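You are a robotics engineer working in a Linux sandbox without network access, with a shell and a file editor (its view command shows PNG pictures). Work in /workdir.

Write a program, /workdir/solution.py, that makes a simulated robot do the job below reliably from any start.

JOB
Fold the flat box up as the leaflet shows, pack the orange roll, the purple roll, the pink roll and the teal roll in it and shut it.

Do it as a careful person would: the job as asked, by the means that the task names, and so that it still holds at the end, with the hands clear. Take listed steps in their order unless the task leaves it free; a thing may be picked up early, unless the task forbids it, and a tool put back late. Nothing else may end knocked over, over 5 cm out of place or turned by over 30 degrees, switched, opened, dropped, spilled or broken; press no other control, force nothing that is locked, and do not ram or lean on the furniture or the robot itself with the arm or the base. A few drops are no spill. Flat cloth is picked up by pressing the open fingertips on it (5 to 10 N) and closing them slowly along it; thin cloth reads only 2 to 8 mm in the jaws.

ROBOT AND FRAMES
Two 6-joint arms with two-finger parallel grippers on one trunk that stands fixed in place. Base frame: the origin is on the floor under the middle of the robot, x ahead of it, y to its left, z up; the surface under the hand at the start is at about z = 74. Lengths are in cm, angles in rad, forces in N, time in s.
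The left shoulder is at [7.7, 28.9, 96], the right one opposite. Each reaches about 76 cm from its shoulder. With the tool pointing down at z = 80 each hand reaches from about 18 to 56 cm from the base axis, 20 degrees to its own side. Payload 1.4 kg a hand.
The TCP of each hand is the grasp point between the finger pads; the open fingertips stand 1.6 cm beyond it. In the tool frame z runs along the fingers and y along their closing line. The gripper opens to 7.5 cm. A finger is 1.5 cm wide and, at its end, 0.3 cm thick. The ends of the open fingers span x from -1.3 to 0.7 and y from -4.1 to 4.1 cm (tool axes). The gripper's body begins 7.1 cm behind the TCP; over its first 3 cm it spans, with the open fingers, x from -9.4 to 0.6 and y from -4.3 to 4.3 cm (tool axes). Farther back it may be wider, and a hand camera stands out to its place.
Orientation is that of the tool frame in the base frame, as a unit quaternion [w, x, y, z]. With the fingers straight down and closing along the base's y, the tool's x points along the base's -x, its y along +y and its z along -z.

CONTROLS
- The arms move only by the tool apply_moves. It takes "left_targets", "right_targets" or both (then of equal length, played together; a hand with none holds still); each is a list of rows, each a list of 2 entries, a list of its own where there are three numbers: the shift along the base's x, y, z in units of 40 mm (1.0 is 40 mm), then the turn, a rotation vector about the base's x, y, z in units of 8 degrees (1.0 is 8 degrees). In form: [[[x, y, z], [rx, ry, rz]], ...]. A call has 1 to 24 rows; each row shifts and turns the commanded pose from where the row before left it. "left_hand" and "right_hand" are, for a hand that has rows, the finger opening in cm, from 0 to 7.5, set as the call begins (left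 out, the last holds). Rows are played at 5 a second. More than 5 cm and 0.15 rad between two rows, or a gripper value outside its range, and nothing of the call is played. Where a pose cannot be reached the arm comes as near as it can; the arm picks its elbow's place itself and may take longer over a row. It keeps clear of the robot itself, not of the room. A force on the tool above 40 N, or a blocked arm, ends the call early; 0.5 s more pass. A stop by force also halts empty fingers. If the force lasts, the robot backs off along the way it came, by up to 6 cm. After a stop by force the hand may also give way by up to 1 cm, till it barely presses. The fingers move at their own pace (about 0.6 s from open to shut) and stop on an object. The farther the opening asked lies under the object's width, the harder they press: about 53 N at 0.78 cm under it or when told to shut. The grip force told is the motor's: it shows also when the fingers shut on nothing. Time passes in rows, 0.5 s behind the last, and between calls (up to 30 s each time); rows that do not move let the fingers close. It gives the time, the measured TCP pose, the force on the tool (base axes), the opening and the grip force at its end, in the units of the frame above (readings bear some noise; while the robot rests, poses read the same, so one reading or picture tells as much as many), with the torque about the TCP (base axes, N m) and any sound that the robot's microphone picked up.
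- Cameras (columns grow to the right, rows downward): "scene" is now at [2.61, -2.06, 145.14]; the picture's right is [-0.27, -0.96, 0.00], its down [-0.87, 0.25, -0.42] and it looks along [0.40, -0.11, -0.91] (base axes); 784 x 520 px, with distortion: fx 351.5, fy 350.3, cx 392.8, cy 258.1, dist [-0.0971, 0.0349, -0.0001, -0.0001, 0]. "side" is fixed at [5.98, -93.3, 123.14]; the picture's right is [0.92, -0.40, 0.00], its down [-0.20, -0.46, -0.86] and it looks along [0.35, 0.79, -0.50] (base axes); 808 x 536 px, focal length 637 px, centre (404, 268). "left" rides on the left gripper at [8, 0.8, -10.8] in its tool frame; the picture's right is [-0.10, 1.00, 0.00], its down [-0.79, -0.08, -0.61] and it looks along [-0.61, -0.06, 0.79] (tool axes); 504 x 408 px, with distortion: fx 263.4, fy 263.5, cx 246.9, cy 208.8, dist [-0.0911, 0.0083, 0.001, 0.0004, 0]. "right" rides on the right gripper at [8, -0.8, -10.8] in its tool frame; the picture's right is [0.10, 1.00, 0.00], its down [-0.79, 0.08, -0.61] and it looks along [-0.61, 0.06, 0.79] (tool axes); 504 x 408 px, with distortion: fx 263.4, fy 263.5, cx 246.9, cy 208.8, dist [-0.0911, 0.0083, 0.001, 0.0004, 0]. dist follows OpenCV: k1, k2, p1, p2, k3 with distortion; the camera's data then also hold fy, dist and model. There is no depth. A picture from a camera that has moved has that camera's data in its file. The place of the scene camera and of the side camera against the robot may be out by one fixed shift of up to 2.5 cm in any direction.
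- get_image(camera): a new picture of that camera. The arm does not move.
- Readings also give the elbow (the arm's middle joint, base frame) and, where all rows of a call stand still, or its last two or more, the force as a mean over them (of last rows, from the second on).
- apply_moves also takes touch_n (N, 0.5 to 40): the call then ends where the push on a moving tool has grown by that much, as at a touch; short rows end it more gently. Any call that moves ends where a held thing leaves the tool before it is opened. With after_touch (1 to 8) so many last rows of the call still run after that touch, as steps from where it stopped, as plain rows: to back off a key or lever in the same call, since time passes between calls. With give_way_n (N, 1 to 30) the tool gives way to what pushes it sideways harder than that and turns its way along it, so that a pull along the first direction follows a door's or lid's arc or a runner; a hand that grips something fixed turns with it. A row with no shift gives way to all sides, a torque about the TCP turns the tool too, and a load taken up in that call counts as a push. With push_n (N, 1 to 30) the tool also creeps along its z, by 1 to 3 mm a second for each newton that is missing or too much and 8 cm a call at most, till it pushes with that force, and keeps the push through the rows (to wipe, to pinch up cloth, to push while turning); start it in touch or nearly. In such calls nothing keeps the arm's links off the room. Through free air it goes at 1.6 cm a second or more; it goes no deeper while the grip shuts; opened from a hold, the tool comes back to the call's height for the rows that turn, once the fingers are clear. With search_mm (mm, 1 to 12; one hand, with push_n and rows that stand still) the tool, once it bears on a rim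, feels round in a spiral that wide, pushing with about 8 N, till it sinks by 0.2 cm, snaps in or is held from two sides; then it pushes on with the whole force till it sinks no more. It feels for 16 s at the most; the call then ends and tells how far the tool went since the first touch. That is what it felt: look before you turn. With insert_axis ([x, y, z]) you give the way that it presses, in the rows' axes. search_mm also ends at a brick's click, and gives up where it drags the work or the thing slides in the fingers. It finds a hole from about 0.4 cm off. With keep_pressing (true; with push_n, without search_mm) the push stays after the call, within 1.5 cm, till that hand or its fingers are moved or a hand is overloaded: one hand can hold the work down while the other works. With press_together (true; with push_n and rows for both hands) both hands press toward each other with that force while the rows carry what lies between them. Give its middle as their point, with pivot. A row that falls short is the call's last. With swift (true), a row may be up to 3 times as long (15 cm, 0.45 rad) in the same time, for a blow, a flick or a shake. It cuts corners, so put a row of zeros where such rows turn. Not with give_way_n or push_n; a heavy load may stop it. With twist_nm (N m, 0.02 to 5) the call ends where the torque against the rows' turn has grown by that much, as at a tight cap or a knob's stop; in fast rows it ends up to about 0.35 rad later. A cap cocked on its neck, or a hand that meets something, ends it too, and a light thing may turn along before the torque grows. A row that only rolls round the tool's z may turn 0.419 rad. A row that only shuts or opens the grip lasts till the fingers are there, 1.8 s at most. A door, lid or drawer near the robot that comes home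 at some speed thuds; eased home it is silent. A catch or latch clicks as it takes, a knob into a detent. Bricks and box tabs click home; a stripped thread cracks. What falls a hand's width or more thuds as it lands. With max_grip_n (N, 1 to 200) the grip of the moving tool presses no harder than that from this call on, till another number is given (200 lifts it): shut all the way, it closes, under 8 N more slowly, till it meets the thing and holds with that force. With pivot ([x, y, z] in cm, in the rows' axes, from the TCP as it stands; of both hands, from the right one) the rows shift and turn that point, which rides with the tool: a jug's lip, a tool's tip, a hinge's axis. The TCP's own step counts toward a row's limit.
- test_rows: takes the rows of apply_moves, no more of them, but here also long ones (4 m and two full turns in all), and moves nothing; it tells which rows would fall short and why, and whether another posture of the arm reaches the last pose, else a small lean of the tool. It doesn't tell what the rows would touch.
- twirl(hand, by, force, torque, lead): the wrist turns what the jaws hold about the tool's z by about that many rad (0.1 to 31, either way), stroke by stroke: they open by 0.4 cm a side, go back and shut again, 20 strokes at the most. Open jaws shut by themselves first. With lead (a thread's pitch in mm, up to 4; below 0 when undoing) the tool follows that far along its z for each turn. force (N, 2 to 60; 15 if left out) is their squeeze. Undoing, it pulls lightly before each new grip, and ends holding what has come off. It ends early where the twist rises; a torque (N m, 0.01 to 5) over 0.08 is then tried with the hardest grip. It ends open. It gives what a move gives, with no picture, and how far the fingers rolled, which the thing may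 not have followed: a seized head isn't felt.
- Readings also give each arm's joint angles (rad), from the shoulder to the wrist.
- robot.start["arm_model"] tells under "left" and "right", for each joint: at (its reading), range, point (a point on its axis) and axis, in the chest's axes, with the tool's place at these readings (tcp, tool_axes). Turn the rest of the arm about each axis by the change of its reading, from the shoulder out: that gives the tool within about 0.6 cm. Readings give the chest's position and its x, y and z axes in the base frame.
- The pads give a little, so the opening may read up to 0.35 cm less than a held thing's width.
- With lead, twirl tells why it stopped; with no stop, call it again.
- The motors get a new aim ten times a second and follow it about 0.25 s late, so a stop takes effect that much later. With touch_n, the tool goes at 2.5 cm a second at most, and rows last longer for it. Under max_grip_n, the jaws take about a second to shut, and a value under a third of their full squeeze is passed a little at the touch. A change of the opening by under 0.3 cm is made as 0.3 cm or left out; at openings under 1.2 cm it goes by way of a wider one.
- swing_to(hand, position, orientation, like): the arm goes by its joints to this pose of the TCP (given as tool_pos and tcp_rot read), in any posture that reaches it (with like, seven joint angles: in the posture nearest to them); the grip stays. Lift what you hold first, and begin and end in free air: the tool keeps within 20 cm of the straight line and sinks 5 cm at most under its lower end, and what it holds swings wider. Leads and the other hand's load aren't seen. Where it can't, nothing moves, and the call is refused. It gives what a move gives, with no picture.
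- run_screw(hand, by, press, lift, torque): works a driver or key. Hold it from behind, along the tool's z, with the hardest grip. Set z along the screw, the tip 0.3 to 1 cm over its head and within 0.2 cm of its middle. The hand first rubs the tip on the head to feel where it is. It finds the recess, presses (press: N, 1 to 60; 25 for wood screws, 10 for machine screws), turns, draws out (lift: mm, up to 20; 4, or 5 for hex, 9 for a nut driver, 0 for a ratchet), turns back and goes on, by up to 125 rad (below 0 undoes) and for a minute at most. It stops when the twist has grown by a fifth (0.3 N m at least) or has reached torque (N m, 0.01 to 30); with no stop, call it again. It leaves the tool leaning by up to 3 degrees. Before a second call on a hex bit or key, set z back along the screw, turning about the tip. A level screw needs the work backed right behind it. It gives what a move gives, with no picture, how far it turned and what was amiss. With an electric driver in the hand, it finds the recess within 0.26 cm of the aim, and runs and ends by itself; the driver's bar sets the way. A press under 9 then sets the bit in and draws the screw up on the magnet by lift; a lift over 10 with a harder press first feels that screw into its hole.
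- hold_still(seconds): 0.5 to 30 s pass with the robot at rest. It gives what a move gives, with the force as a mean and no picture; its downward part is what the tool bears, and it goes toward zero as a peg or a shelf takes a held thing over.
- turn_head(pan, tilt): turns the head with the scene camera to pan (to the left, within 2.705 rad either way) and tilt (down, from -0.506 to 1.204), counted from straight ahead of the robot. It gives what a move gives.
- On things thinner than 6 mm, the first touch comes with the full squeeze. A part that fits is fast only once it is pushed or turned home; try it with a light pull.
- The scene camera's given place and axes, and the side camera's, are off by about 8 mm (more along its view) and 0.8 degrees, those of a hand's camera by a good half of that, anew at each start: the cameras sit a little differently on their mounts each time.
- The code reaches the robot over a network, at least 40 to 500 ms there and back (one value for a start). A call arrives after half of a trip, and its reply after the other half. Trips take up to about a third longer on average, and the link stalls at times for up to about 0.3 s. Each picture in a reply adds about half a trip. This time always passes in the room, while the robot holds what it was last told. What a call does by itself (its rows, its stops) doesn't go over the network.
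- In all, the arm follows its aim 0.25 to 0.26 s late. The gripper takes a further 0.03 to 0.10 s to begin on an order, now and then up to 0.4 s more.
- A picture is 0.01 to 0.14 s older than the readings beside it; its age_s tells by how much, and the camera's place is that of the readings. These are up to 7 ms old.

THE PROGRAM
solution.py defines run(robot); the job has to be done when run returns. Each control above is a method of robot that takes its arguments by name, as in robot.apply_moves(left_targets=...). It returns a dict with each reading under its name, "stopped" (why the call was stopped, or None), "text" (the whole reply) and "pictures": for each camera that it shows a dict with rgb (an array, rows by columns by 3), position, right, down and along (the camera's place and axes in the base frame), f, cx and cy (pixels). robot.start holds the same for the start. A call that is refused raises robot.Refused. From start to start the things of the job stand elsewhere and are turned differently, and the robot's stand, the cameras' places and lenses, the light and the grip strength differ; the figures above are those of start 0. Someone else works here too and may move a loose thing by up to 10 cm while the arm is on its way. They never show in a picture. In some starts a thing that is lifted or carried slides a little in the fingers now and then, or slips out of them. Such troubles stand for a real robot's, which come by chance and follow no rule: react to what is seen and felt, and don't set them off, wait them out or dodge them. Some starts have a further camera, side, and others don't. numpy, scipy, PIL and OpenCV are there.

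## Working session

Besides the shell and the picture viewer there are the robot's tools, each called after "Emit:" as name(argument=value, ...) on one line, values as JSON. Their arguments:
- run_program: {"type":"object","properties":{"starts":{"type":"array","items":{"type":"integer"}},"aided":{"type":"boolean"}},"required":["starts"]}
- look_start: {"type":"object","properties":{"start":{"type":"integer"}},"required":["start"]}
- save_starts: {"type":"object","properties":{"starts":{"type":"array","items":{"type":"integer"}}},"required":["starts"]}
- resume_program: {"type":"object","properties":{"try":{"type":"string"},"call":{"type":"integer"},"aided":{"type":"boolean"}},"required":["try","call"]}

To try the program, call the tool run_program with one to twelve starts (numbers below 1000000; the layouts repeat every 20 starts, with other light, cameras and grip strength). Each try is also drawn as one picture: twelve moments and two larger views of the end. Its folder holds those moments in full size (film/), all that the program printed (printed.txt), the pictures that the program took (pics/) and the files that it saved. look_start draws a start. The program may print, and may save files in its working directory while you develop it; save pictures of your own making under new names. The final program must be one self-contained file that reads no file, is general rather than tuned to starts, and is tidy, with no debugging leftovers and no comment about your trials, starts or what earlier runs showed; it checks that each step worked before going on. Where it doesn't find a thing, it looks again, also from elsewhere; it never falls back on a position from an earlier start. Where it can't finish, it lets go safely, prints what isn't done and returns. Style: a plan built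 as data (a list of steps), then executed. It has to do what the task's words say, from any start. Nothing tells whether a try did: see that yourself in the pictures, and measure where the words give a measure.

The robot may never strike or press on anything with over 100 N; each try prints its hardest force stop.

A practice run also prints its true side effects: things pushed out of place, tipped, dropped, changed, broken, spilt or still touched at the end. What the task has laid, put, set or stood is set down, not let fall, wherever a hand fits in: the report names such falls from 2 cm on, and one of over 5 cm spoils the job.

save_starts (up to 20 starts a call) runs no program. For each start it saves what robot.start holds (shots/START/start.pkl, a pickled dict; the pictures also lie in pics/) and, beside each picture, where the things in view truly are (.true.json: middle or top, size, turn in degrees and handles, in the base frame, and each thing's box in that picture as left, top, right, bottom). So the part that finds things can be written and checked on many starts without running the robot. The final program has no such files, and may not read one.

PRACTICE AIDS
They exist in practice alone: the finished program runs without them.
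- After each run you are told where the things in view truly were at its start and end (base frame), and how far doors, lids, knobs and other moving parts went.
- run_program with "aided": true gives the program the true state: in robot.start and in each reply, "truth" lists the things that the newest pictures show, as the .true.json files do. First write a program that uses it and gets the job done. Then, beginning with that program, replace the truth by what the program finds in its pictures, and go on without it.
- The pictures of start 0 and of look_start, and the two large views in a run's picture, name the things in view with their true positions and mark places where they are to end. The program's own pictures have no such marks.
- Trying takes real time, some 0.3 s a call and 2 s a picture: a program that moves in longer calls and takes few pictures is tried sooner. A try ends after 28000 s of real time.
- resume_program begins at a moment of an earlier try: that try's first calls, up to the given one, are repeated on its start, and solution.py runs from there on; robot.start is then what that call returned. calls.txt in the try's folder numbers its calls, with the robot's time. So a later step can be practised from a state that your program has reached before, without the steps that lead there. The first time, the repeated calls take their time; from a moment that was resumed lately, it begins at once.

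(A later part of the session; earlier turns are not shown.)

```bash
cd /workdir && cat src/e_roll.py src/f_twist.py
```

```text
# ---------------------------------------------------------------- folding a panel off the table

STICKS, SLIDES = 36, 62  # slants between a panel and a pad: below one its edge sticks, above the other it slides
PRESS, INWARD = 22, 2    # how the thumb bears on the card, N
CREASE_YIELD = 1.25      # N cm for each cm of crease
CREASE_LENGTH = {name: 3.5 if "ear" in name else 15 if "wing" in name else 14.4 if name == "flap" else 16 for name in NAMES}
WIDTH = {"far side": 3.92, "near side": 3.92, "front wall": 3.89, "wall top": .68, "inner wall": 3.71,
         "back wall": 3.92, "lid": 16.27, "flap": 3.1, "far wing": 3.1, "near wing": 3.1}


def springs_back_to(angle):
    return np.maximum(.6 * (angle - 13), 0)


def crease_torque(name, angle, rest):
    return CREASE_YIELD * CREASE_LENGTH[name] * np.clip((angle - rest) / (15 + rest / 1.5), -1, 1)


def heading(degrees):
    return vec(cos(degrees), sin(degrees))


def cross(a, b):
    return a[0] * b[1] - a[1] * b[0]


class Section:
    """A hand in a cut across a chain of panels. Points are (out, up) from the first crease, which lies on the table."""

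    def __init__(self, robot, arm, chain, along, lean, flip):
        self.robot, self.arm, self.chain = robot, arm, chain
        self.along, self.lean, self.flip = along, lean, flip
        self.widths = np.array([WIDTH[name] for name in chain])
        self.aim()

    def aim(self):
        middle, self.axis = self.robot.box.crease(self.chain[0])
        self.axis = unit(self.axis * [1, 1, 0])
        self.middle, self.out = middle + self.axis * self.along, np.cross(UP, self.axis)
        self.rests = np.array([self.robot.box.angles[name] for name in self.chain])

    def point(self, out, up):
        return self.middle + self.out * out + UP * up

    def pose(self, point, roll, side=0, back=0):
        """The hand with its fingertips' line through point, which lies side cm outward of the jaws' middle."""
        R = tool(self.out, roll, self.lean, self.flip)
        corner = .55 * np.sign(self.lean * self.flip)
        return placed(self.point(*(point + back * heading(roll + 90))), R, (corner, self.flip * side, TIP))

    def thumbed(self, roll, opening, thumb, back=0):
        return self.pose(thumb, roll, -opening / 2, back)

    def load(self, pose, point, force, twist=0):
        """A force (out, up) at a point, and a torque that folds."""
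        return wrench(self.out * force[0] + UP * force[1], self.point(*point) - pose[0]) + np.r_[0, 0, 0, self.axis * twist]

    def bent(self, total):
        """The creases' angles where they share alike in raising the last panel to this angle."""
        return self.rests + (total - self.rests.sum()) / len(self.chain)

    def corners(self, angles):
        slopes = np.cumsum(angles)
        return np.cumsum(np.c_[np.r_[0, self.widths * cos(slopes)], np.r_[0, self.widths * sin(slopes)]], 0)

    def edge(self, angles):
        """The outer rim of the last panel's edge."""
        return self.corners(angles)[-1] + HALF * heading(sum(angles) - 90)

    def grip(self, total, inset, depth, steepest=90):
        """The roll, the opening and the thumb's place that hold the panel at an angle; None if there are none.

        The thumb stands inset from the crease. The edge sticks depth up the other pad until the panel slants
        enough to let it slide.
        """
        roll, way, deep = 0, heading(total), .38 * self.widths.sum()

        def roll_for(depth):
            roll = np.degrees(np.arctan2(*edge[::-1]) - np.arcsin(min(1, depth / np.linalg.norm(edge))))
            return roll if total - roll < 90 else np.degrees(np.arctan2(*(edge - depth * way)[::-1]))

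        for _ in range(2):
            thumb = vec(-inset, HALF + .28 * sin(np.clip(roll, 0, steepest)))
            edge = self.edge(self.bent(total)) - thumb
            roll = roll_for(np.interp(total - roll_for(depth), (SLIDES, SLIDES + 25), (depth, deep)))
        locked, roll = roll > steepest > total - SLIDES, min(roll, steepest)
        opening = edge @ heading(roll) if total - roll < 90 else cross(edge, way) / sin(total - roll)
        return None if locked or opening < 1.3 or edge @ heading(roll) < .45 else (roll, opening, thumb)

    def pinch(self, angles, roll, depth, back=0):
        """With the edge depth up the outer pad and the inner fingertip on the panel: the pose and the opening."""
        slant = min(sum(angles) - roll, 90)
        opening = (depth * cos(slant) + 2 * HALF) / sin(slant)
        return self.pose(self.edge(angles), roll, opening / 2, back - depth), opening

    def bending(self, pose, angles, press):
        """The load that bends the creases while it keeps the first one on the table."""
        return self.load(pose, (0, 0), (0, -press), crease_torque(self.chain[0], angles[0], self.rests[0]))

    def room(self, poses, opening, press=5, also=()):
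        """For each pose how well the arm takes it; negative if it does not."""
        q = self.arm.joints(np.array([p for p, _ in poses]), np.array([R for _, R in poses]))
        touching = [PANELS[self.chain[0]][0]] + family(self.chain[0]) + list(also)
        return np.minimum(self.arm.margin(q) * 10 - .5, self.robot.clearance(self.arm, q, opening, None, touching, False, press) - .3)


def sections(robot, chain, alongs=(0, -1.5, 1.5, -3, 3), leans=(0, -10, 10, -20, 20)):
    return [Section(robot, arm, chain, along, lean, flip)
            for arm in robot.arms.values() for along in alongs for lean in leans for flip in (1, -1)]


def first_grip(cut):
    """How far behind the crease the thumb can stand, and how far up the other pad the edge then lies."""
    width, rest = cut.widths.sum(), cut.rests.sum()
    depth = np.clip(cut.edge(cut.rests)[1], 0, (.38 if rest < 50 else .6) * width)
    return next(d for d in np.arange(width + 1.5 - .6 * (rest < 50), 0, -.05) if cut.grip(rest, d, depth)[1] < 6.6), depth


def best_section(robot, chain):
    """The hand and its place that fold a chain best, and a rating that is negative if none does."""
    cuts = sections(robot, chain)
    inset, depth = first_grip(cuts[0])
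    first, opening, thumb = cuts[0].grip(cuts[0].rests.sum(), inset, depth)
    rolls = np.r_[first, np.arange(38, first, -5.)[::-1]]

    def rate(cut):
        poses = [cut.thumbed(first, opening, thumb, 7)] + [cut.thumbed(roll, opening, thumb) for roll in rolls]
        rooms = np.minimum.accumulate(cut.room(poses, WIDE, PRESS))[1:]
        cut.steepest, room = rolls[rooms > 0].max(initial=0), rooms[rolls >= 20][0]
        leaning = abs(cut.lean) / (45 if depth > .6 else 4)
        return room if room < 0 else max(.01, min(room, 1.5) + cut.steepest / 12 - leaning - abs(cut.along) / 20)

    return max(((rate(cut), cut) for cut in cuts), key=lambda pair: pair[0])


def plant_thumb(robot, chain):
    """Press one finger on the card behind a crease, with the other just outside the panel's edge."""
    rating, cut = best_section(robot, chain)
    if rating < 0:
        raise Failed(f"no way to fold the {chain[-1]}")
    arm, (inset, depth) = cut.arm, first_grip(cut)
    roll, opening, thumb = cut.grip(cut.rests.sum(), inset, depth)
    roll -= 1.5
    note("thumb", chain, arm.name, cut.along, cut.lean, cut.flip, cut.steepest, f"rest {cut.rests.sum():.0f} inset {inset:.1f} depth {depth:.1f}")
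    robot.make_way(arm, [cut.thumbed(roll, opening, thumb, 7), cut.thumbed(cut.steepest, opening, thumb)])
    robot.travel(arm, cut.thumbed(roll, opening, thumb, 7), WIDE)
    robot.look(arm.name)
    cut.aim()
    robot.move(arm, cut.thumbed(roll, opening + .2, thumb, 1.2), step=1, wait=1)
    robot.settle(arm, .25)
    cut.middle += UP * robot.land(arm, cut.thumbed(roll, opening + .2, thumb))
    down = cut.thumbed(roll, opening, thumb)
    robot.move(arm, down, load=cut.load(down, thumb, (0, -2)), grip=opening - .2, squeeze=20, wait=3)
    for share in (.5, 1):
        robot.move(arm, load=cut.load(down, thumb, (0, -PRESS * share)), wait=3)
    return cut, inset, depth


def lift_thumb(robot, cut, inset, roll, reached):
    thumb = vec(-inset, 2 * HALF)
    back = cut.thumbed(np.clip(roll, 12, 25), WIDE, thumb)
    robot.move(cut.arm, back, swing=7, load=cut.load(back, thumb, (0, -.6 * PRESS)), grip=WIDE, wait=2)
    robot.move(cut.arm, load=cut.load(back, thumb, (0, -1)), wait=3)
    robot.rise(cut.arm)
    robot.box = robot.box.folded(dict(zip(cut.chain, np.maximum(cut.rests, springs_back_to(cut.bent(reached))))))


def fold(robot, chain):
    """Start a flat panel's fold: with the thumb planted, the other finger carries its edge up by friction."""
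    cut, inset, depth = plant_thumb(robot, chain)
    arm, reached, waits = cut.arm, cut.rests.sum(), 0
    roll, opening, thumb = cut.grip(reached, inset, depth)
    robot.move(arm, load=cut.load(arm.pose(arm.goal), thumb, (-INWARD, -PRESS)), grip=0, squeeze=20 if reached < 3 else 11, wait=3)
    trace(f"total {reached:.0f} roll {roll:.0f} opening {opening:.2f} wider {arm.opening + .25 - opening:.2f} inset {inset:.2f}")
    inset += np.clip(arm.opening + .25 - opening, -.8, .3)
    while waits < 3 and inset > .2:
        total = next((t for t in reached + vec(10, 7, 4) if t < 70 and cut.grip(t, inset, depth, cut.steepest)), None)
        if total is None:
            break
        roll, opening, thumb = cut.grip(total, inset, depth, cut.steepest)
        goal = cut.thumbed(roll, opening, thumb)
        try:
            robot.move(arm, goal, swing=4.5, load=cut.load(goal, thumb, (-INWARD, -PRESS), 25))
        except Stopped:
            break
        wider = arm.opening + .25 - opening
        trace(f"total {total:.0f} roll {roll:.0f} opening {opening:.2f} wider {wider:.2f} inset {inset:.2f}")
        if wider < -.7:
            break
        if wider < 0:
            inset += wider / cos(roll)
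            cut.middle += cut.out * wider / cos(roll)
        reached, waits = (reached, waits + 1) if wider > .4 else (total, 0)
    lift_thumb(robot, cut, inset, roll, reached)


def flatten(robot, chain, most):
    """Push a steep panel over to the angle most: with the thumb planted, the other fingertip pushes its face."""
    cut, inset, depth = plant_thumb(robot, chain)
    arm, reached, roll = cut.arm, cut.rests.sum(), 0
    for total in np.linspace(reached, most, 8)[1:]:
        grip = cut.grip(total, inset, depth, cut.steepest)
        if not grip:
            break
        roll, opening, thumb = grip
        goal = cut.thumbed(roll, opening, thumb)
        try:
            robot.move(arm, goal, swing=4.5, grip=opening - .25, squeeze=20, load=cut.load(goal, thumb, (-INWARD, -PRESS), 10), wait=1)
        except Stopped:
            break
        trace(f"total {total:.0f} roll {roll:.0f} opening {opening:.2f} wider {arm.opening + .25 - opening:.2f} inset {inset:.2f}")
        reached = total
    lift_thumb(robot, cut, inset, roll, reached)


def take_edge(robot, cut, roll, depth, closed, press):
    """Straddle a raised edge and shut the jaws on it, while the panel rises to the angles closed."""
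    arm = cut.arm
    robot.travel(arm, cut.pinch(cut.rests, roll, depth, depth + 5)[0], 6)
    robot.look(arm.name)
    cut.aim()
    pose, opening = cut.pinch(cut.rests, roll, depth)
    robot.move(arm, cut.pinch(cut.rests, roll, depth, depth + 1)[0], step=1, grip=opening + 1.2, wait=1)
    robot.settle(arm, .25)
    if cut.edge(cut.rests)[1] - depth * cos(roll) < .4:
        cut.middle += UP * robot.land(arm, pose)
    else:
        robot.move(arm, pose, step=.4, wait=2)
    for share in (1 / 3, 2 / 3, 1):
        cut.middle += UP * .1
        angles = cut.rests + (closed - cut.rests) * share
        pose, opening = cut.pinch(angles, roll, depth)
        robot.move(arm, pose, load=cut.bending(pose, angles, press), grip=opening * (opening > 1.2), squeeze=200, step=.6, wait=2)


def steer(robot, cut, start, end, depth, press, wait=0):
    """Bend a pinched panel's chain from one set of angles to another."""
    count = max(1, int(np.ceil(max(np.abs(np.cumsum(end - start)).max() / 20, np.linalg.norm(cut.edge(end) - cut.edge(start)) / 5))))
    for i in range(count):
        stages = [start + (end - start) * (i + share) / count for share in (.25, .5, .75, 1)]
        poses = [cut.pinch(angles, sum(angles) - 90, depth)[0] for angles in stages]
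        robot.move(cut.arm, *poses, swing=9, step=3, load=cut.bending(poses[-1], stages[-1], press), wait=wait * (i == count - 1))
        cut.rests = np.maximum(cut.rests, springs_back_to(stages[-1]))


def curl(robot, chain, most=165):
    """Pinch a raised panel and turn it over, so that it springs back to a steep angle."""
    press, rolls = 5 * len(chain), np.arange(-25, most - 89, 5.)

    def depth_at(cut, roll):
        return min(2.2, (cut.edge(cut.rests)[1] + HALF) / cos(roll), (cut.widths[-1] - .6) * sin(cut.rests.sum() - roll))

    def rate(cut):
        turning = cut.room([cut.pinch(cut.bent(90 + roll), roll, 2)[0] for roll in rolls], 1)
        entering = cut.room([cut.pinch(cut.rests, roll, depth_at(cut, roll), back)[0] for roll in rolls[:6] for back in (0, 6)], 6)
        starts = np.flatnonzero(np.minimum(turning[:6], entering.reshape(-1, 2).min(1)) > 0)
        if not len(starts):
            return -1
        first = starts[np.abs(rolls[starts] - np.clip(cut.rests.sum() - 40, -25, 0)).argmin()]
        cut.rolls = rolls[first], rolls[first + np.argmax(np.r_[turning[first:], -1] < 0) - 1]
        return cut.rolls[1] - .4 * max(cut.rolls[0] - cut.rests.sum() + 40, 0) - abs(cut.lean) / 6 - abs(cut.along) / 3

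    cut = choose(sections(robot, chain, leans=range(-30, 31, 10)), rate, f"turn the {chain[-1]} over")
    arm, (first, last) = cut.arm, cut.rolls
    depth = depth_at(cut, first)
    note("curl", chain, arm.name, cut.along, cut.lean, cut.flip, cut.rolls, round(depth, 1))
    closed, over = cut.bent(90 + first), cut.bent(90 + last)
    robot.make_way(arm, [cut.pinch(cut.bent(90 + roll), roll, depth, back)[0] for roll in (first, last / 2, last) for back in (0, 7)])
    take_edge(robot, cut, first, depth, closed, press)
    steer(robot, cut, closed, over, depth, press, wait=2)
    eased = cut.bent(max(cut.rests.sum(), 90 + first))
    steer(robot, cut, over, eased, depth, 1, wait=1)
    robot.move(arm, grip=3, wait=3)
    robot.move(arm, cut.pinch(eased, sum(eased) - 90, depth, depth + 4)[0], step=1.2, grip=4)
    robot.box = robot.box.folded(dict(zip(chain, cut.rests)))
    return cut


# ---------------------------------------------------------------- folding a raised panel, with the other hand holding the box

def joints_of(arm, poses):
    return arm.joints(np.array([p for p, _ in poses]), np.array([R for _, R in poses]))


def pinched(box, name, point, way, flip, back=0):
    """The hand with its fingertips round a point of a panel, pointing along way (both as on the flat blank)."""
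    R = box.turns[NAMES.index(name)] @ np.c_[np.cross(UP * flip, way), UP * flip, way]
    return placed(box.on(name, point), R, (0, 0, TIP + back))


def brace_pose(robot, arm, spots, partner, press=5, later=()):
    """A pose that presses the shut fingers on one of these spots, clear of the partner's joints; None if there is none."""
    if robot.bracing is arm and robot.clearance(arm, arm.goal, 0, touching=NAMES, other=partner) > 0:
        return arm.pose(arm.goal)
    slants = [(roll, lean) for roll in (0, 15, -15, 30, -30, 45, -45) for lean in (0, 20, -20, -40)]
    options = [(placed(robot.box.at((*spot, 2 * HALF)[:3]), tool(turn(UP, heading) @ X, *slant)), np.hypot(*slant))
               for spot in spots for heading in range(0, 360, 30) for slant in slants]
    q = np.array([joints_of(arm, [lifted(pose, by) for pose, _ in options]) for by in (0, 5)])
    ratings = np.minimum(arm.margin(q).min(0) * 10 - .6, 2)
    flat = [name for name, R in zip(NAMES, robot.box.turns) if R[2, 2] > cos(15)]
    flat += [name for name, gap in zip(NAMES, robot.box.distances(options[0][0][0] + TIP * options[0][0][1][:, 2])) if gap < 1.5]
    for i in np.flatnonzero(ratings > 0):
        ratings[i] = min(ratings[i], robot.clearance(arm, q[:, i], 0, None, flat, partner, press, -.5).min(),
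                         *(robot.clearance(arm, q[0, i], 0, box, flat, False, 0, .3) for box in later))
    ratings += (ratings > 0) * (1 - np.array([slant for _, slant in options]) / 50)
    return options[ratings.argmax()][0] if ratings.max() > 0 else None


def brace(robot, arm, pose, press=5, slant=0):
    """Hold the box down with one hand."""
    if pose is None:
        raise Failed("no way to hold the box")
    if robot.bracing is arm and np.allclose(pose[0], arm.pose(arm.goal)[0]):
        return
    let_go(robot)
    note("brace", arm.name, ((pose[0] + TIP * pose[1][:, 2] - robot.box.origin) @ robot.box.R).round(1), (pose[1][:, 2] @ robot.box.R).round(1))
    robot.make_way(arm, [pose, lifted(pose, 6)])
    robot.travel(arm, lifted(pose, 5), 0)
    pose = lifted(pose, robot.land(arm, pose))
    for force in np.r_[np.arange(7, press - 2, 7), press + vec(0, 3, 6, 9)]:
        robot.move(arm, pose, load=wrench((slant - UP) * force, TIP * pose[1][:, 2]), wait=2)
        if force >= press and (arm.felt[2] > .75 * press or np.linalg.norm(arm.told[0] - pose[0]) > MOST_LEAD - 1.5):
            break
    robot.bracing = arm


def let_go(robot):
    arm, robot.bracing = robot.bracing, None
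    if arm:
        robot.move(arm, wait=4)
        robot.rise(arm)


def ear_grips(name):
    """Ways to pinch an ear near its end (point, way, flip), each with the angle at which the inner finger meets the side."""
    side, end = np.sign(PANELS[name][1])
    out, depth = 4.05 if end > 0 else 3.65, 1.75
    for slant in (0, -12, 12, -25, -35):
        way = vec(-side * cos(slant), end * sin(slant), 0)
        for flip in (1, -1):
            edge_slant = slant + 45 * (np.cross(UP * flip, way)[1] * end > 0)
            room = out - .55 - depth * np.tan(np.radians(edge_slant))
            yield (vec(side * (12.07 - depth), end * (8.3 + out), 0), way, flip), min(180 - np.degrees(np.arctan2(.9, room)), 165)


def fold_ear(robot, name):
    """Pinch an ear from above and turn it until it nearly lies on its side wall; it springs back to about a right angle."""
    rest, wall = robot.box.angles[name], PANELS[name][0]

    def turned(grip, angle):
        return pinched(robot.box.folded({wall: 90, name: angle}), name, *grip)

    def astride(grip, angle, back):
        return placed(robot.box.on(name, grip[0]), turned(grip, angle)[1], (0, 0, TIP + back))

    def span(arm, grip, most):
        angles = np.arange(most, rest - 1, -7.)[::-1]
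        q = joints_of(arm, [turned(grip, angle) for angle in angles] + [astride(grip, angle, 6) for angle in angles[:5]])
        room = np.minimum(arm.margin(q) * 10 - .6, robot.clearance(arm, q, 3, None, [name, wall], False) - .5)
        for first in np.flatnonzero(np.minimum(room[:5], room[len(angles):]) > 0)[:1]:
            angles = angles[first:first + np.argmax(np.r_[room[first:len(angles)], -1] < 0)]
            if springs_back_to(angles[-1]) > max(rest + 2, 70):
                yield angles[-1] - first - 4 * abs(grip[1][1]) - 3 * (robot.bracing is arm), arm, grip, angles

    side = np.sign(PANELS[name][1][0])
    spots = [(-6 * side, 15.5), (0, 15.5), (-6 * side, 11), (-5 * side, -5), (-5 * side, -18)]
    options = [option for arm in robot.arms.values() for grip, most in ear_grips(name) for option in span(arm, grip, most)]
    for _, arm, grip, angles in sorted(options, key=lambda option: -option[0])[:8]:
        poses = [astride(grip, angles[0], 6), lifted(turned(grip, 90), 4)] + [turned(grip, angle) for angle in angles[::-3]]
        hold = brace_pose(robot, robot.other(arm), spots, joints_of(arm, poses))
        if hold is not None:
            break
    else:
        raise Failed(f"no way to turn the {name}")
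    note("ear", name, arm.name, *grip, angles[[0, -1]])
    brace(robot, robot.other(arm), hold)
    robot.travel(arm, astride(grip, angles[0], 6), 5.5)
    robot.look(arm.name)
    robot.move(arm, astride(grip, angles[0], 3), step=1, wait=1)
    robot.settle(arm, .25)
    robot.move(arm, astride(grip, angles[0], 0), step=.7, wait=1)
    robot.move(arm, turned(grip, angles[0]), step=.5, grip=0, squeeze=200, wait=4)
    if arm.opening < .08 and not globals().get("MOCK"):
        raise Failed(f"the fingers missed the {name}")
    axis, done = robot.box.folded({wall: 90}).crease(name)[1], 1
    while done < len(angles) and arm.felt[3:] @ -axis < 25:
        stop = max(min(done + 7, len(angles) - 3), done + 1)
        robot.move(arm, *(turned(grip, angle) for angle in angles[done:stop]), swing=8, load=np.r_[0, 0, 0, 4 * axis], wait=1)
        done = stop
    rest = max(rest, springs_back_to(angles[done - 1]))
    robot.box = robot.box.folded({name: rest})
    robot.move(arm, *(turned(grip, angle) for angle in np.linspace(angles[done - 1], rest, 11)), astride(grip, rest, 0), swing=8, wait=1)
    robot.move(arm, grip=3, wait=3)
    robot.move(arm, astride(grip, rest, 3.5), step=1.2)
```

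```bash
cd /workdir && cat src/g_front.py src/g_pack.py src/b_where.py
```

```text
# ---------------------------------------------------------------- rolling the front wall over the ears

FRONT = ["front wall", "wall top", "inner wall"]

# The outer finger holds the front wall while the inner one comes over it. Each row: the wall's angle, how far up it
# the outer fingertip is, the hand's roll, its opening, and the outward force and the torque that it exerts.
LIFTING = np.array([(85, 2.9, -58, WIDE, -4.5, 20), (88, 2.7, -66, 6.6, -4, 14), (89, 2.7, -66, 5.8, -4, 14),
                    (90, 2.7, -66, 5.0, -4, 14), (90, 2.7, -64, 4.3, -4, 14)])
ROLLING = np.array([(90, 2.7, -52, 3.7, -3, 12), (89, 2.7, -38, 3.5, -2, 12), (88, 2.7, -26, 3.4, -1, 12),
                    (88, 2.7, -16, 3.2, 0, 10), (88, 2.2, -5, 3.0, 0, 8)])
CLOSING = np.array([(89, 2.1, 0, opening, -1, 8) for opening in (2.9, 2.5, 2.1, 1.7, 1.35)])
SHEARING = np.array([(90, 2.1, roll, 1 + roll / 30, -1, 8 + 5 * roll) for roll in (0, 4, 8, 12)])


def hold_base(robot, arm, poses):
    """Press the base down with the other hand, out of the way of these poses."""
    holder = robot.other(arm)
    holds = (brace_pose(robot, holder, [(x, y) for x in (0, -3, 3)], joints_of(arm, poses), 20) for y in (0, -2, -4, -6))
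    brace(robot, holder, next((hold for hold in holds if hold is not None), None), 20, .15 * robot.box.R[:, 1])


def raise_front(robot):
    """Pinch the inner wall's lifted edge, crease the wall top by it, and then the front wall."""
    closed = vec(6, 47, 12)

    def depth(cut):
        return min(2.2, (cut.edge(cut.rests)[1] + HALF) / cos(25), (cut.widths[-1] - .6) * sin(cut.rests.sum() + 25))

    def pose(cut, angles, back=0):
        return cut.pinch(angles, angles.sum() - 90, depth(cut), back)[0]

    def curled(roll):
        return vec(9, roll + 71, 10)

    def rate(cut):
        rolls = np.arange(10, 31, 5)
        poses = [cut.pinch(cut.rests, -25, depth(cut), back)[0] for back in (6, 0)] + [pose(cut, vec(52, 48, 0))]
        cut.most = rolls[np.minimum.accumulate(cut.room(poses + [pose(cut, curled(roll)) for roll in rolls], 4, 0, NAMES))[3:] > 0].max(initial=0)
        return cut.most and cut.most + 40 * (cut.arm.name == "left") - abs(cut.lean) / 3 - abs(cut.along)

    cut = choose(sections(robot, FRONT, leans=range(-30, 31, 10)), rate, "raise the front wall")
    arm, deep, over, lifted_wall = cut.arm, depth(cut), curled(cut.most), vec(52, 48, 0)
    note("raise", arm.name, cut.along, cut.lean, cut.flip, cut.most, round(deep, 1))
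    hold_base(robot, arm, [pose(cut, closed, 7), pose(cut, over), pose(cut, lifted_wall), pose(cut, lifted_wall, 5)])
    take_edge(robot, cut, -25, deep, closed, 0)

    def bend(angles, force, twist):
        goal = cut.pinch(angles, angles.sum() - 90, deep)[0]
        if arm.margin(arm.joints(*goal)) > 0:
            robot.move(arm, goal, step=.5, swing=5, load=cut.load(goal, cut.corners(angles)[1], force, twist), wait=2)

    for angles in np.linspace(closed, over, 6):
        bend(angles, (-5, -1.5), 20)
    eased = vec(12, 60, 3)
    bend(eased, (0, 3), 5)
    for angles in np.linspace(eased, lifted_wall, 4)[1:]:
        bend(angles, 4.8 * heading(angles[0] + 90), 0)
    rests = np.maximum(cut.rests, springs_back_to(np.maximum(over, lifted_wall)))
    bend(rests, (0, 0), 0)
    robot.move(arm, grip=4, wait=3)
    robot.move(arm, cut.pinch(rests, rests.sum() - 90, deep, 5)[0], step=1.2)
    robot.box = robot.box.folded(dict(zip(FRONT, rests)))


def roll_front(robot):
    """Raise the front wall with one finger, turn the inner wall down with the other and squeeze the tabs home."""
    rest = robot.box.angles["front wall"]

    def pose(cut, angle, height, roll, opening, *_, back=0):
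        tip = height * heading(angle) + HALF * heading(angle - 90)
        corner = (WIDTH["front wall"] + .2) * heading(angle) + HALF * heading(angle - 90)
        tip = tip + heading(roll) * max(0, (corner - tip) @ heading(roll))
        return cut.pose(tip, roll, opening / 2, back)

    start = vec(max(rest - 10, 10), 3.1, -45, WIDE, 0, 0)
    stages = np.vstack([np.linspace(np.r_[rest, start[1:]], LIFTING[0], 4)[1:], LIFTING[1:]])
    stages[:3, 4:] = [(-5.5 * sin(angle), 20) for angle in stages[:3, 0]]

    def poses(cut):
        return [pose(cut, *start, back=6)] + [pose(cut, *stage) for stage in (start, *stages, *ROLLING, SHEARING[0], SHEARING[-1])]

    def rate(cut):
        room = cut.room(poses(cut), 5, 8, NAMES).min()
        return room if room < 0 else min(room, 1) + 3 * (cut.arm.name == "left") + 2 - abs(cut.lean) / 20 - abs(cut.along) / 5

    cut = choose(sections(robot, FRONT, leans=range(-30, 31, 10)), rate, "roll the front wall")
    arm = cut.arm
    note("roll", arm.name, cut.along, cut.lean, cut.flip)
    hold_base(robot, arm, poses(cut)[::3] + poses(cut)[-1:])
    robot.travel(arm, poses(cut)[0], WIDE)
    robot.look(arm.name)
    cut.aim()
    robot.move(arm, poses(cut)[1], step=1, wait=1)
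    robot.settle(arm, .25)
    inward = 0

    def go(stage, push=0, **options):
        """Go to a stage with a downward push; how far outward and upward of it the hand stays."""
        trace(stage, round(inward, 1), round(push, 1))
        goal = pose(cut, *stage)
        load = cut.load(goal, (0, 0), (stage[4] - 1.5 * inward, -push), stage[5] + 5 * inward)
        try:
            robot.move(arm, goal, step=.5, swing=4, load=load, **{"grip": stage[3], "squeeze": 200, "wait": 1, **options})
        except Stopped:
            pass
        error = arm.now[0] - goal[0] + TIP * (arm.now[1] - goal[1])[:, 2]
        return error @ cut.out, error[2]

    for stage in stages:
        for _ in range(3):
            out = go(stage)[0]
            if stage[0] < 80 or out < .35:
                break
            inward = min(inward + min(out, 1), 2)
        if out > 1.5 and stage[0] > 80:
            raise Failed("the front wall does not rise")
    push = 0
    for stage in ROLLING:
        for _ in range(9 if stage[1] < 2.5 else 2):
            up = go(stage, push)[1]
            if up < .3:
                break
            push = min(push + min(3 * up, 2.5), 22)
    if up > .6:
        raise Failed("the inner wall does not go down")
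    save(robot, "down")
    push, inward = push / 2 * (up > -1), 0
    for stage in CLOSING:
        for _ in range(3):
            up = go(stage, push)[1]
            push = np.clip(push + np.clip(2 * up, -2, 2), -2, 15)
            if up < .4:
                break
    save(robot, "caged")
    for stage in SHEARING:
        go(stage, 4, grip=0, squeeze=22, wait=2 if stage[2] else 5)
    robot.move(arm, grip=3, load=arm.load * [1, 1, 1, 0, 0, 0], wait=3)
    robot.move(arm, wait=2)
    robot.rise(arm, 6)
    robot.box = robot.box.folded(dict.fromkeys(FRONT + ["far side", "near side", "far front ear", "near front ear"], 90))


def press_home(robot):
    """Press on the wall top with both fingertips until the inner wall's tabs click into their slots."""
    arm = robot.arms["right"]
    let_go(robot)
    options = [placed(robot.box.at((0, 8.2, 4.3)), tool(robot.box.R[:, 0], 0, lean, flip)) for lean in (0, -15, 15) for flip in (1, -1)]
    pose = choose(options, lambda p: min(1, merit(robot, arm, [p, lifted(p, 5)], other=False)) * -p[1][2, 2] ** 9, "press the wall top")
    robot.make_way(arm, [pose, lifted(pose, 5)])
    robot.travel(arm, lifted(pose, 5), WIDE)
    robot.look(arm.name)
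    pose = placed(robot.box.at((0, 8.2, 4.3)), pose[1])
    robot.move(arm, lifted(pose, 1), wait=1)
    robot.settle(arm, .2)
    pose = lifted(pose, robot.land(arm, pose))
    for force in (5, 10, 15, 20, 24, 28):
        robot.move(arm, pose, load=wrench(-UP * force, TIP * pose[1][:, 2]), wait=1)
    robot.move(arm, wait=4)
    robot.rise(arm)


# ---------------------------------------------------------------- packing the rolls

SPOTS = {"orange": (-3.3, -3.3), "purple": (3.3, -3.3), "teal": (3.3, 3.3), "pink": (-3.3, 3.3)}
ON_ROLL, OVER_WALLS = vec(-.35, 0, TIP - .8), 5.5

# Points on a finger's lower part: x, distance beyond the pad, z (tool axes).
FINGER_POINTS = np.array([(x, y, z) for z, edge, thick in ((1.7, -.7, .28), (1, -1.4, .38), (0, -2.1, .55), (-1, -2.8, .75),
                                                            (-2, -3.5, 1.15), (-3.5, -4.5, 1.75), (-5, -5.8, 2.35))
                          for x in np.linspace(edge, .55, 5) for y in (0, thick)])


def on_roll(middle, heading, lean):
    return placed(vec(*middle[:2], ROLL_FLOOR + 1.45), tool(turn(UP, heading) @ X, 0, lean), ON_ROLL)


def grasp_ratings(robot, arm, colour, middle, lean, opening):
    """For each heading of the jaws, how well the hand takes a roll at this place."""
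    poses = [on_roll(middle, heading, lean) for heading in range(0, 360, 15)]
    q = np.array([joints_of(arm, [lifted(pose, by) for pose in poses]) for by in (0, OVER_WALLS)])
    finger = FINGER_POINTS + Y * opening / 2
    points = np.array([p + np.vstack([finger, finger * [1, -1, 1]]) @ R.T for p, R in poses])
    gaps = [robot.box.distances(points)[..., 1:].min(-1)]
    gaps += [cylinder_distance(points, place, ROLL_RADIUS, ROLL_FLOOR + ROLL_HEIGHT) for name, place in robot.rolls.items() if name != colour]
    room = robot.clearance(arm, q, opening, touching=NAMES + ["rolls"], other=False).min(0)
    return np.min([arm.margin(q).min(0) * 10 - .5, room, 2 * np.min(gaps, (0, 2)) - .3, np.full(len(poses), 1.8)], 0)


def plan_carry(robot, colour):
    """A rating, and the arm, the lean and the two headings that take a roll to its place in the box."""
    options = []
    for arm in robot.arms.values():
        for lean in range(-35, 36, 7):
            takes = grasp_ratings(robot, arm, colour, robot.rolls[colour], lean, WIDE)
            puts = grasp_ratings(robot, arm, colour, robot.box.at((*SPOTS[colour], 0)), lean, 6.4)
            room = min(takes.max(), puts.max())
            headings = [15 * ratings.argmax() for ratings in (takes, puts)]
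            options.append((room if room < 0 else room + 2 - abs(lean) / 35 + .3 * (arm.name == "left"), arm, lean, *headings))
    return max(options, key=lambda option: option[0])


def see_rolls(robot, view, floors=None):
    """Note where the rolls are that show in a picture, and name them."""
    found = {colour: find_roll(view, colour) for colour in SPOTS}
    found = {colour: place for colour, place in found.items() if place is not None}
    robot.rolls.update(found)
    return found


def holds_roll(arm):
    return abs(arm.opening + .2 - 2 * ROLL_RADIUS) < .7


def pack(robot, colour):
    """Take a roll across its rim and set it down at its place in the box."""
    rating, arm, lean, taking, putting = plan_carry(robot, colour)
    if rating < 0:
        raise Failed(f"no way to carry the {colour} roll")
    note("pack", colour, arm.name, lean, taking, putting, round(rating, 1))
    expected, spot = robot.rolls[colour], vec(*SPOTS[colour], 0)
    robot.make_way(arm, [lifted(on_roll(*where, lean), 3) for where in ((expected, taking), (robot.box.at(spot), putting))])
    robot.travel(arm, lifted(on_roll(expected, taking, lean), OVER_WALLS), WIDE)
    if colour not in see_rolls(robot, robot.view(arm.name)) or np.linalg.norm(robot.rolls[colour] - expected) > 3:
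        raise Failed(f"the {colour} roll is not where it was")
    grasp = on_roll(robot.rolls[colour], taking, lean)
    robot.move(arm, lifted(grasp, 2.6), step=1, wait=1)
    robot.settle(arm, .35)
    robot.move(arm, grasp, step=.6, wait=2)
    robot.move(arm, grip=0, squeeze=20, wait=6)
    if not holds_roll(arm):
        robot.move(arm, grip=WIDE, wait=3)
        robot.rise(arm, OVER_WALLS)
        raise Failed(f"the fingers missed the {colour} roll")
    del robot.rolls[colour]
    robot.rise(arm, OVER_WALLS)
    robot.travel(arm, lifted(on_roll(robot.box.at(spot), putting, lean), OVER_WALLS))
    if not holds_roll(arm):
        raise Failed(f"the {colour} roll slipped")
    view = robot.view(arm.name)
    p, R = arm.now
    held = p + R @ ON_ROLL
    seen = find_roll(view, colour, held[2] - 1.45)
    askew = np.zeros(2) if seen is None else R[:2, 0] * np.clip((seen - held[:2]) @ R[:2, 0], -1.2, 1.2)
    trace("askew", askew, seen is None)
    snap(robot, robot.look(arm.name, view=view))
    down = on_roll(robot.box.at(spot)[:2] - askew, putting, lean)
    robot.move(arm, lifted(down, OVER_WALLS - .5), lifted(down, 2.9), step=.6, wait=1)
    robot.settle(arm, .3)
    robot.move(arm, lifted(down, -.4), step=.5, wait=3)
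    robot.move(arm, grip=6.4, wait=4)
    robot.rise(arm, OVER_WALLS)
    robot.move(arm, wait=1)
    see_rolls(robot, robot.view(arm.name))


# ---------------------------------------------------------------- finding the things on the table

ROLL_RADIUS, ROLL_HEIGHT, ROLL_FLOOR = 2.7, 2.2, TABLE + .3
TINTS = {"orange": (23, 9, .56), "purple": (268, 20, .28), "pink": (340, 16, .22), "teal": (184, 18, .3),
         "card": (31, 14, .24)}     # hue, its leeway and the least saturation


def colours(view):
    """Hue, saturation and brightness, with the colour cast taken out."""
    rgb = cv2.GaussianBlur(view.rgb.astype(np.float32), (0, 0), .7) / 255
    hsv = cv2.cvtColor(rgb, cv2.COLOR_RGB2HSV)
    grey = np.r_[rgb[(hsv[..., 1] < .25) & (hsv[..., 2] > .25)], np.ones((1, 3), np.float32)]
    return cv2.cvtColor(rgb / np.median(grey / grey.mean(1, keepdims=True), 0), cv2.COLOR_RGB2HSV)


def tinted(hsv, name):
    hue, leeway, least = TINTS[name]
    return (np.abs((hsv[..., 0] - hue + 180) % 360 - 180) < leeway) & (hsv[..., 1] > least) & (hsv[..., 2] > .1)


def find_roll(view, colour, floor=ROLL_FLOOR):
    """The middle of a roll that lies flat at this height; None if it is not seen."""
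    mask = tinted(colours(view), colour).astype(np.uint8)
    _, _, stats, middles = cv2.connectedComponentsWithStats(cv2.morphologyEx(mask, cv2.MORPH_CLOSE, np.ones((3, 3))))
    mask = cv2.GaussianBlur(mask.astype(np.float32), (0, 0), 1)
    ring = np.array([turn(UP, angle) @ X for angle in range(0, 360, 8)])
    best = .4, None
    for i in 1 + np.argsort(-stats[1:, 4])[:4]:
        middle = view.on_plane(middles[i], floor + 1.8)[0] - 1.8 * UP
        if stats[i, 4] < 40 or not 10 < middle[0] < 80 or abs(middle[1]) > 80:
            continue
        for step, count, band in ((.25, 10, .45), (.06, 5, .25)):
            rim = ROLL_RADIUS * ring + ROLL_HEIGHT * UP * (ring @ (view.eye - middle) < ROLL_RADIUS)[:, None]
            shifts = np.stack(np.meshgrid(*[np.arange(-count, count + 1) * step] * 2, 0), -1).reshape(-1, 3)
            inside, outside = (sample(mask, view.project((middle + shifts)[:, None] + rim + k * band * ring)) for k in (-1, 1))
            scores = (inside - outside).mean(1)
            middle = middle + shifts[scores.argmax()]
        best = max(best, (scores.max(), middle[:2]), key=lambda pair: pair[0])
    return best[1]
```

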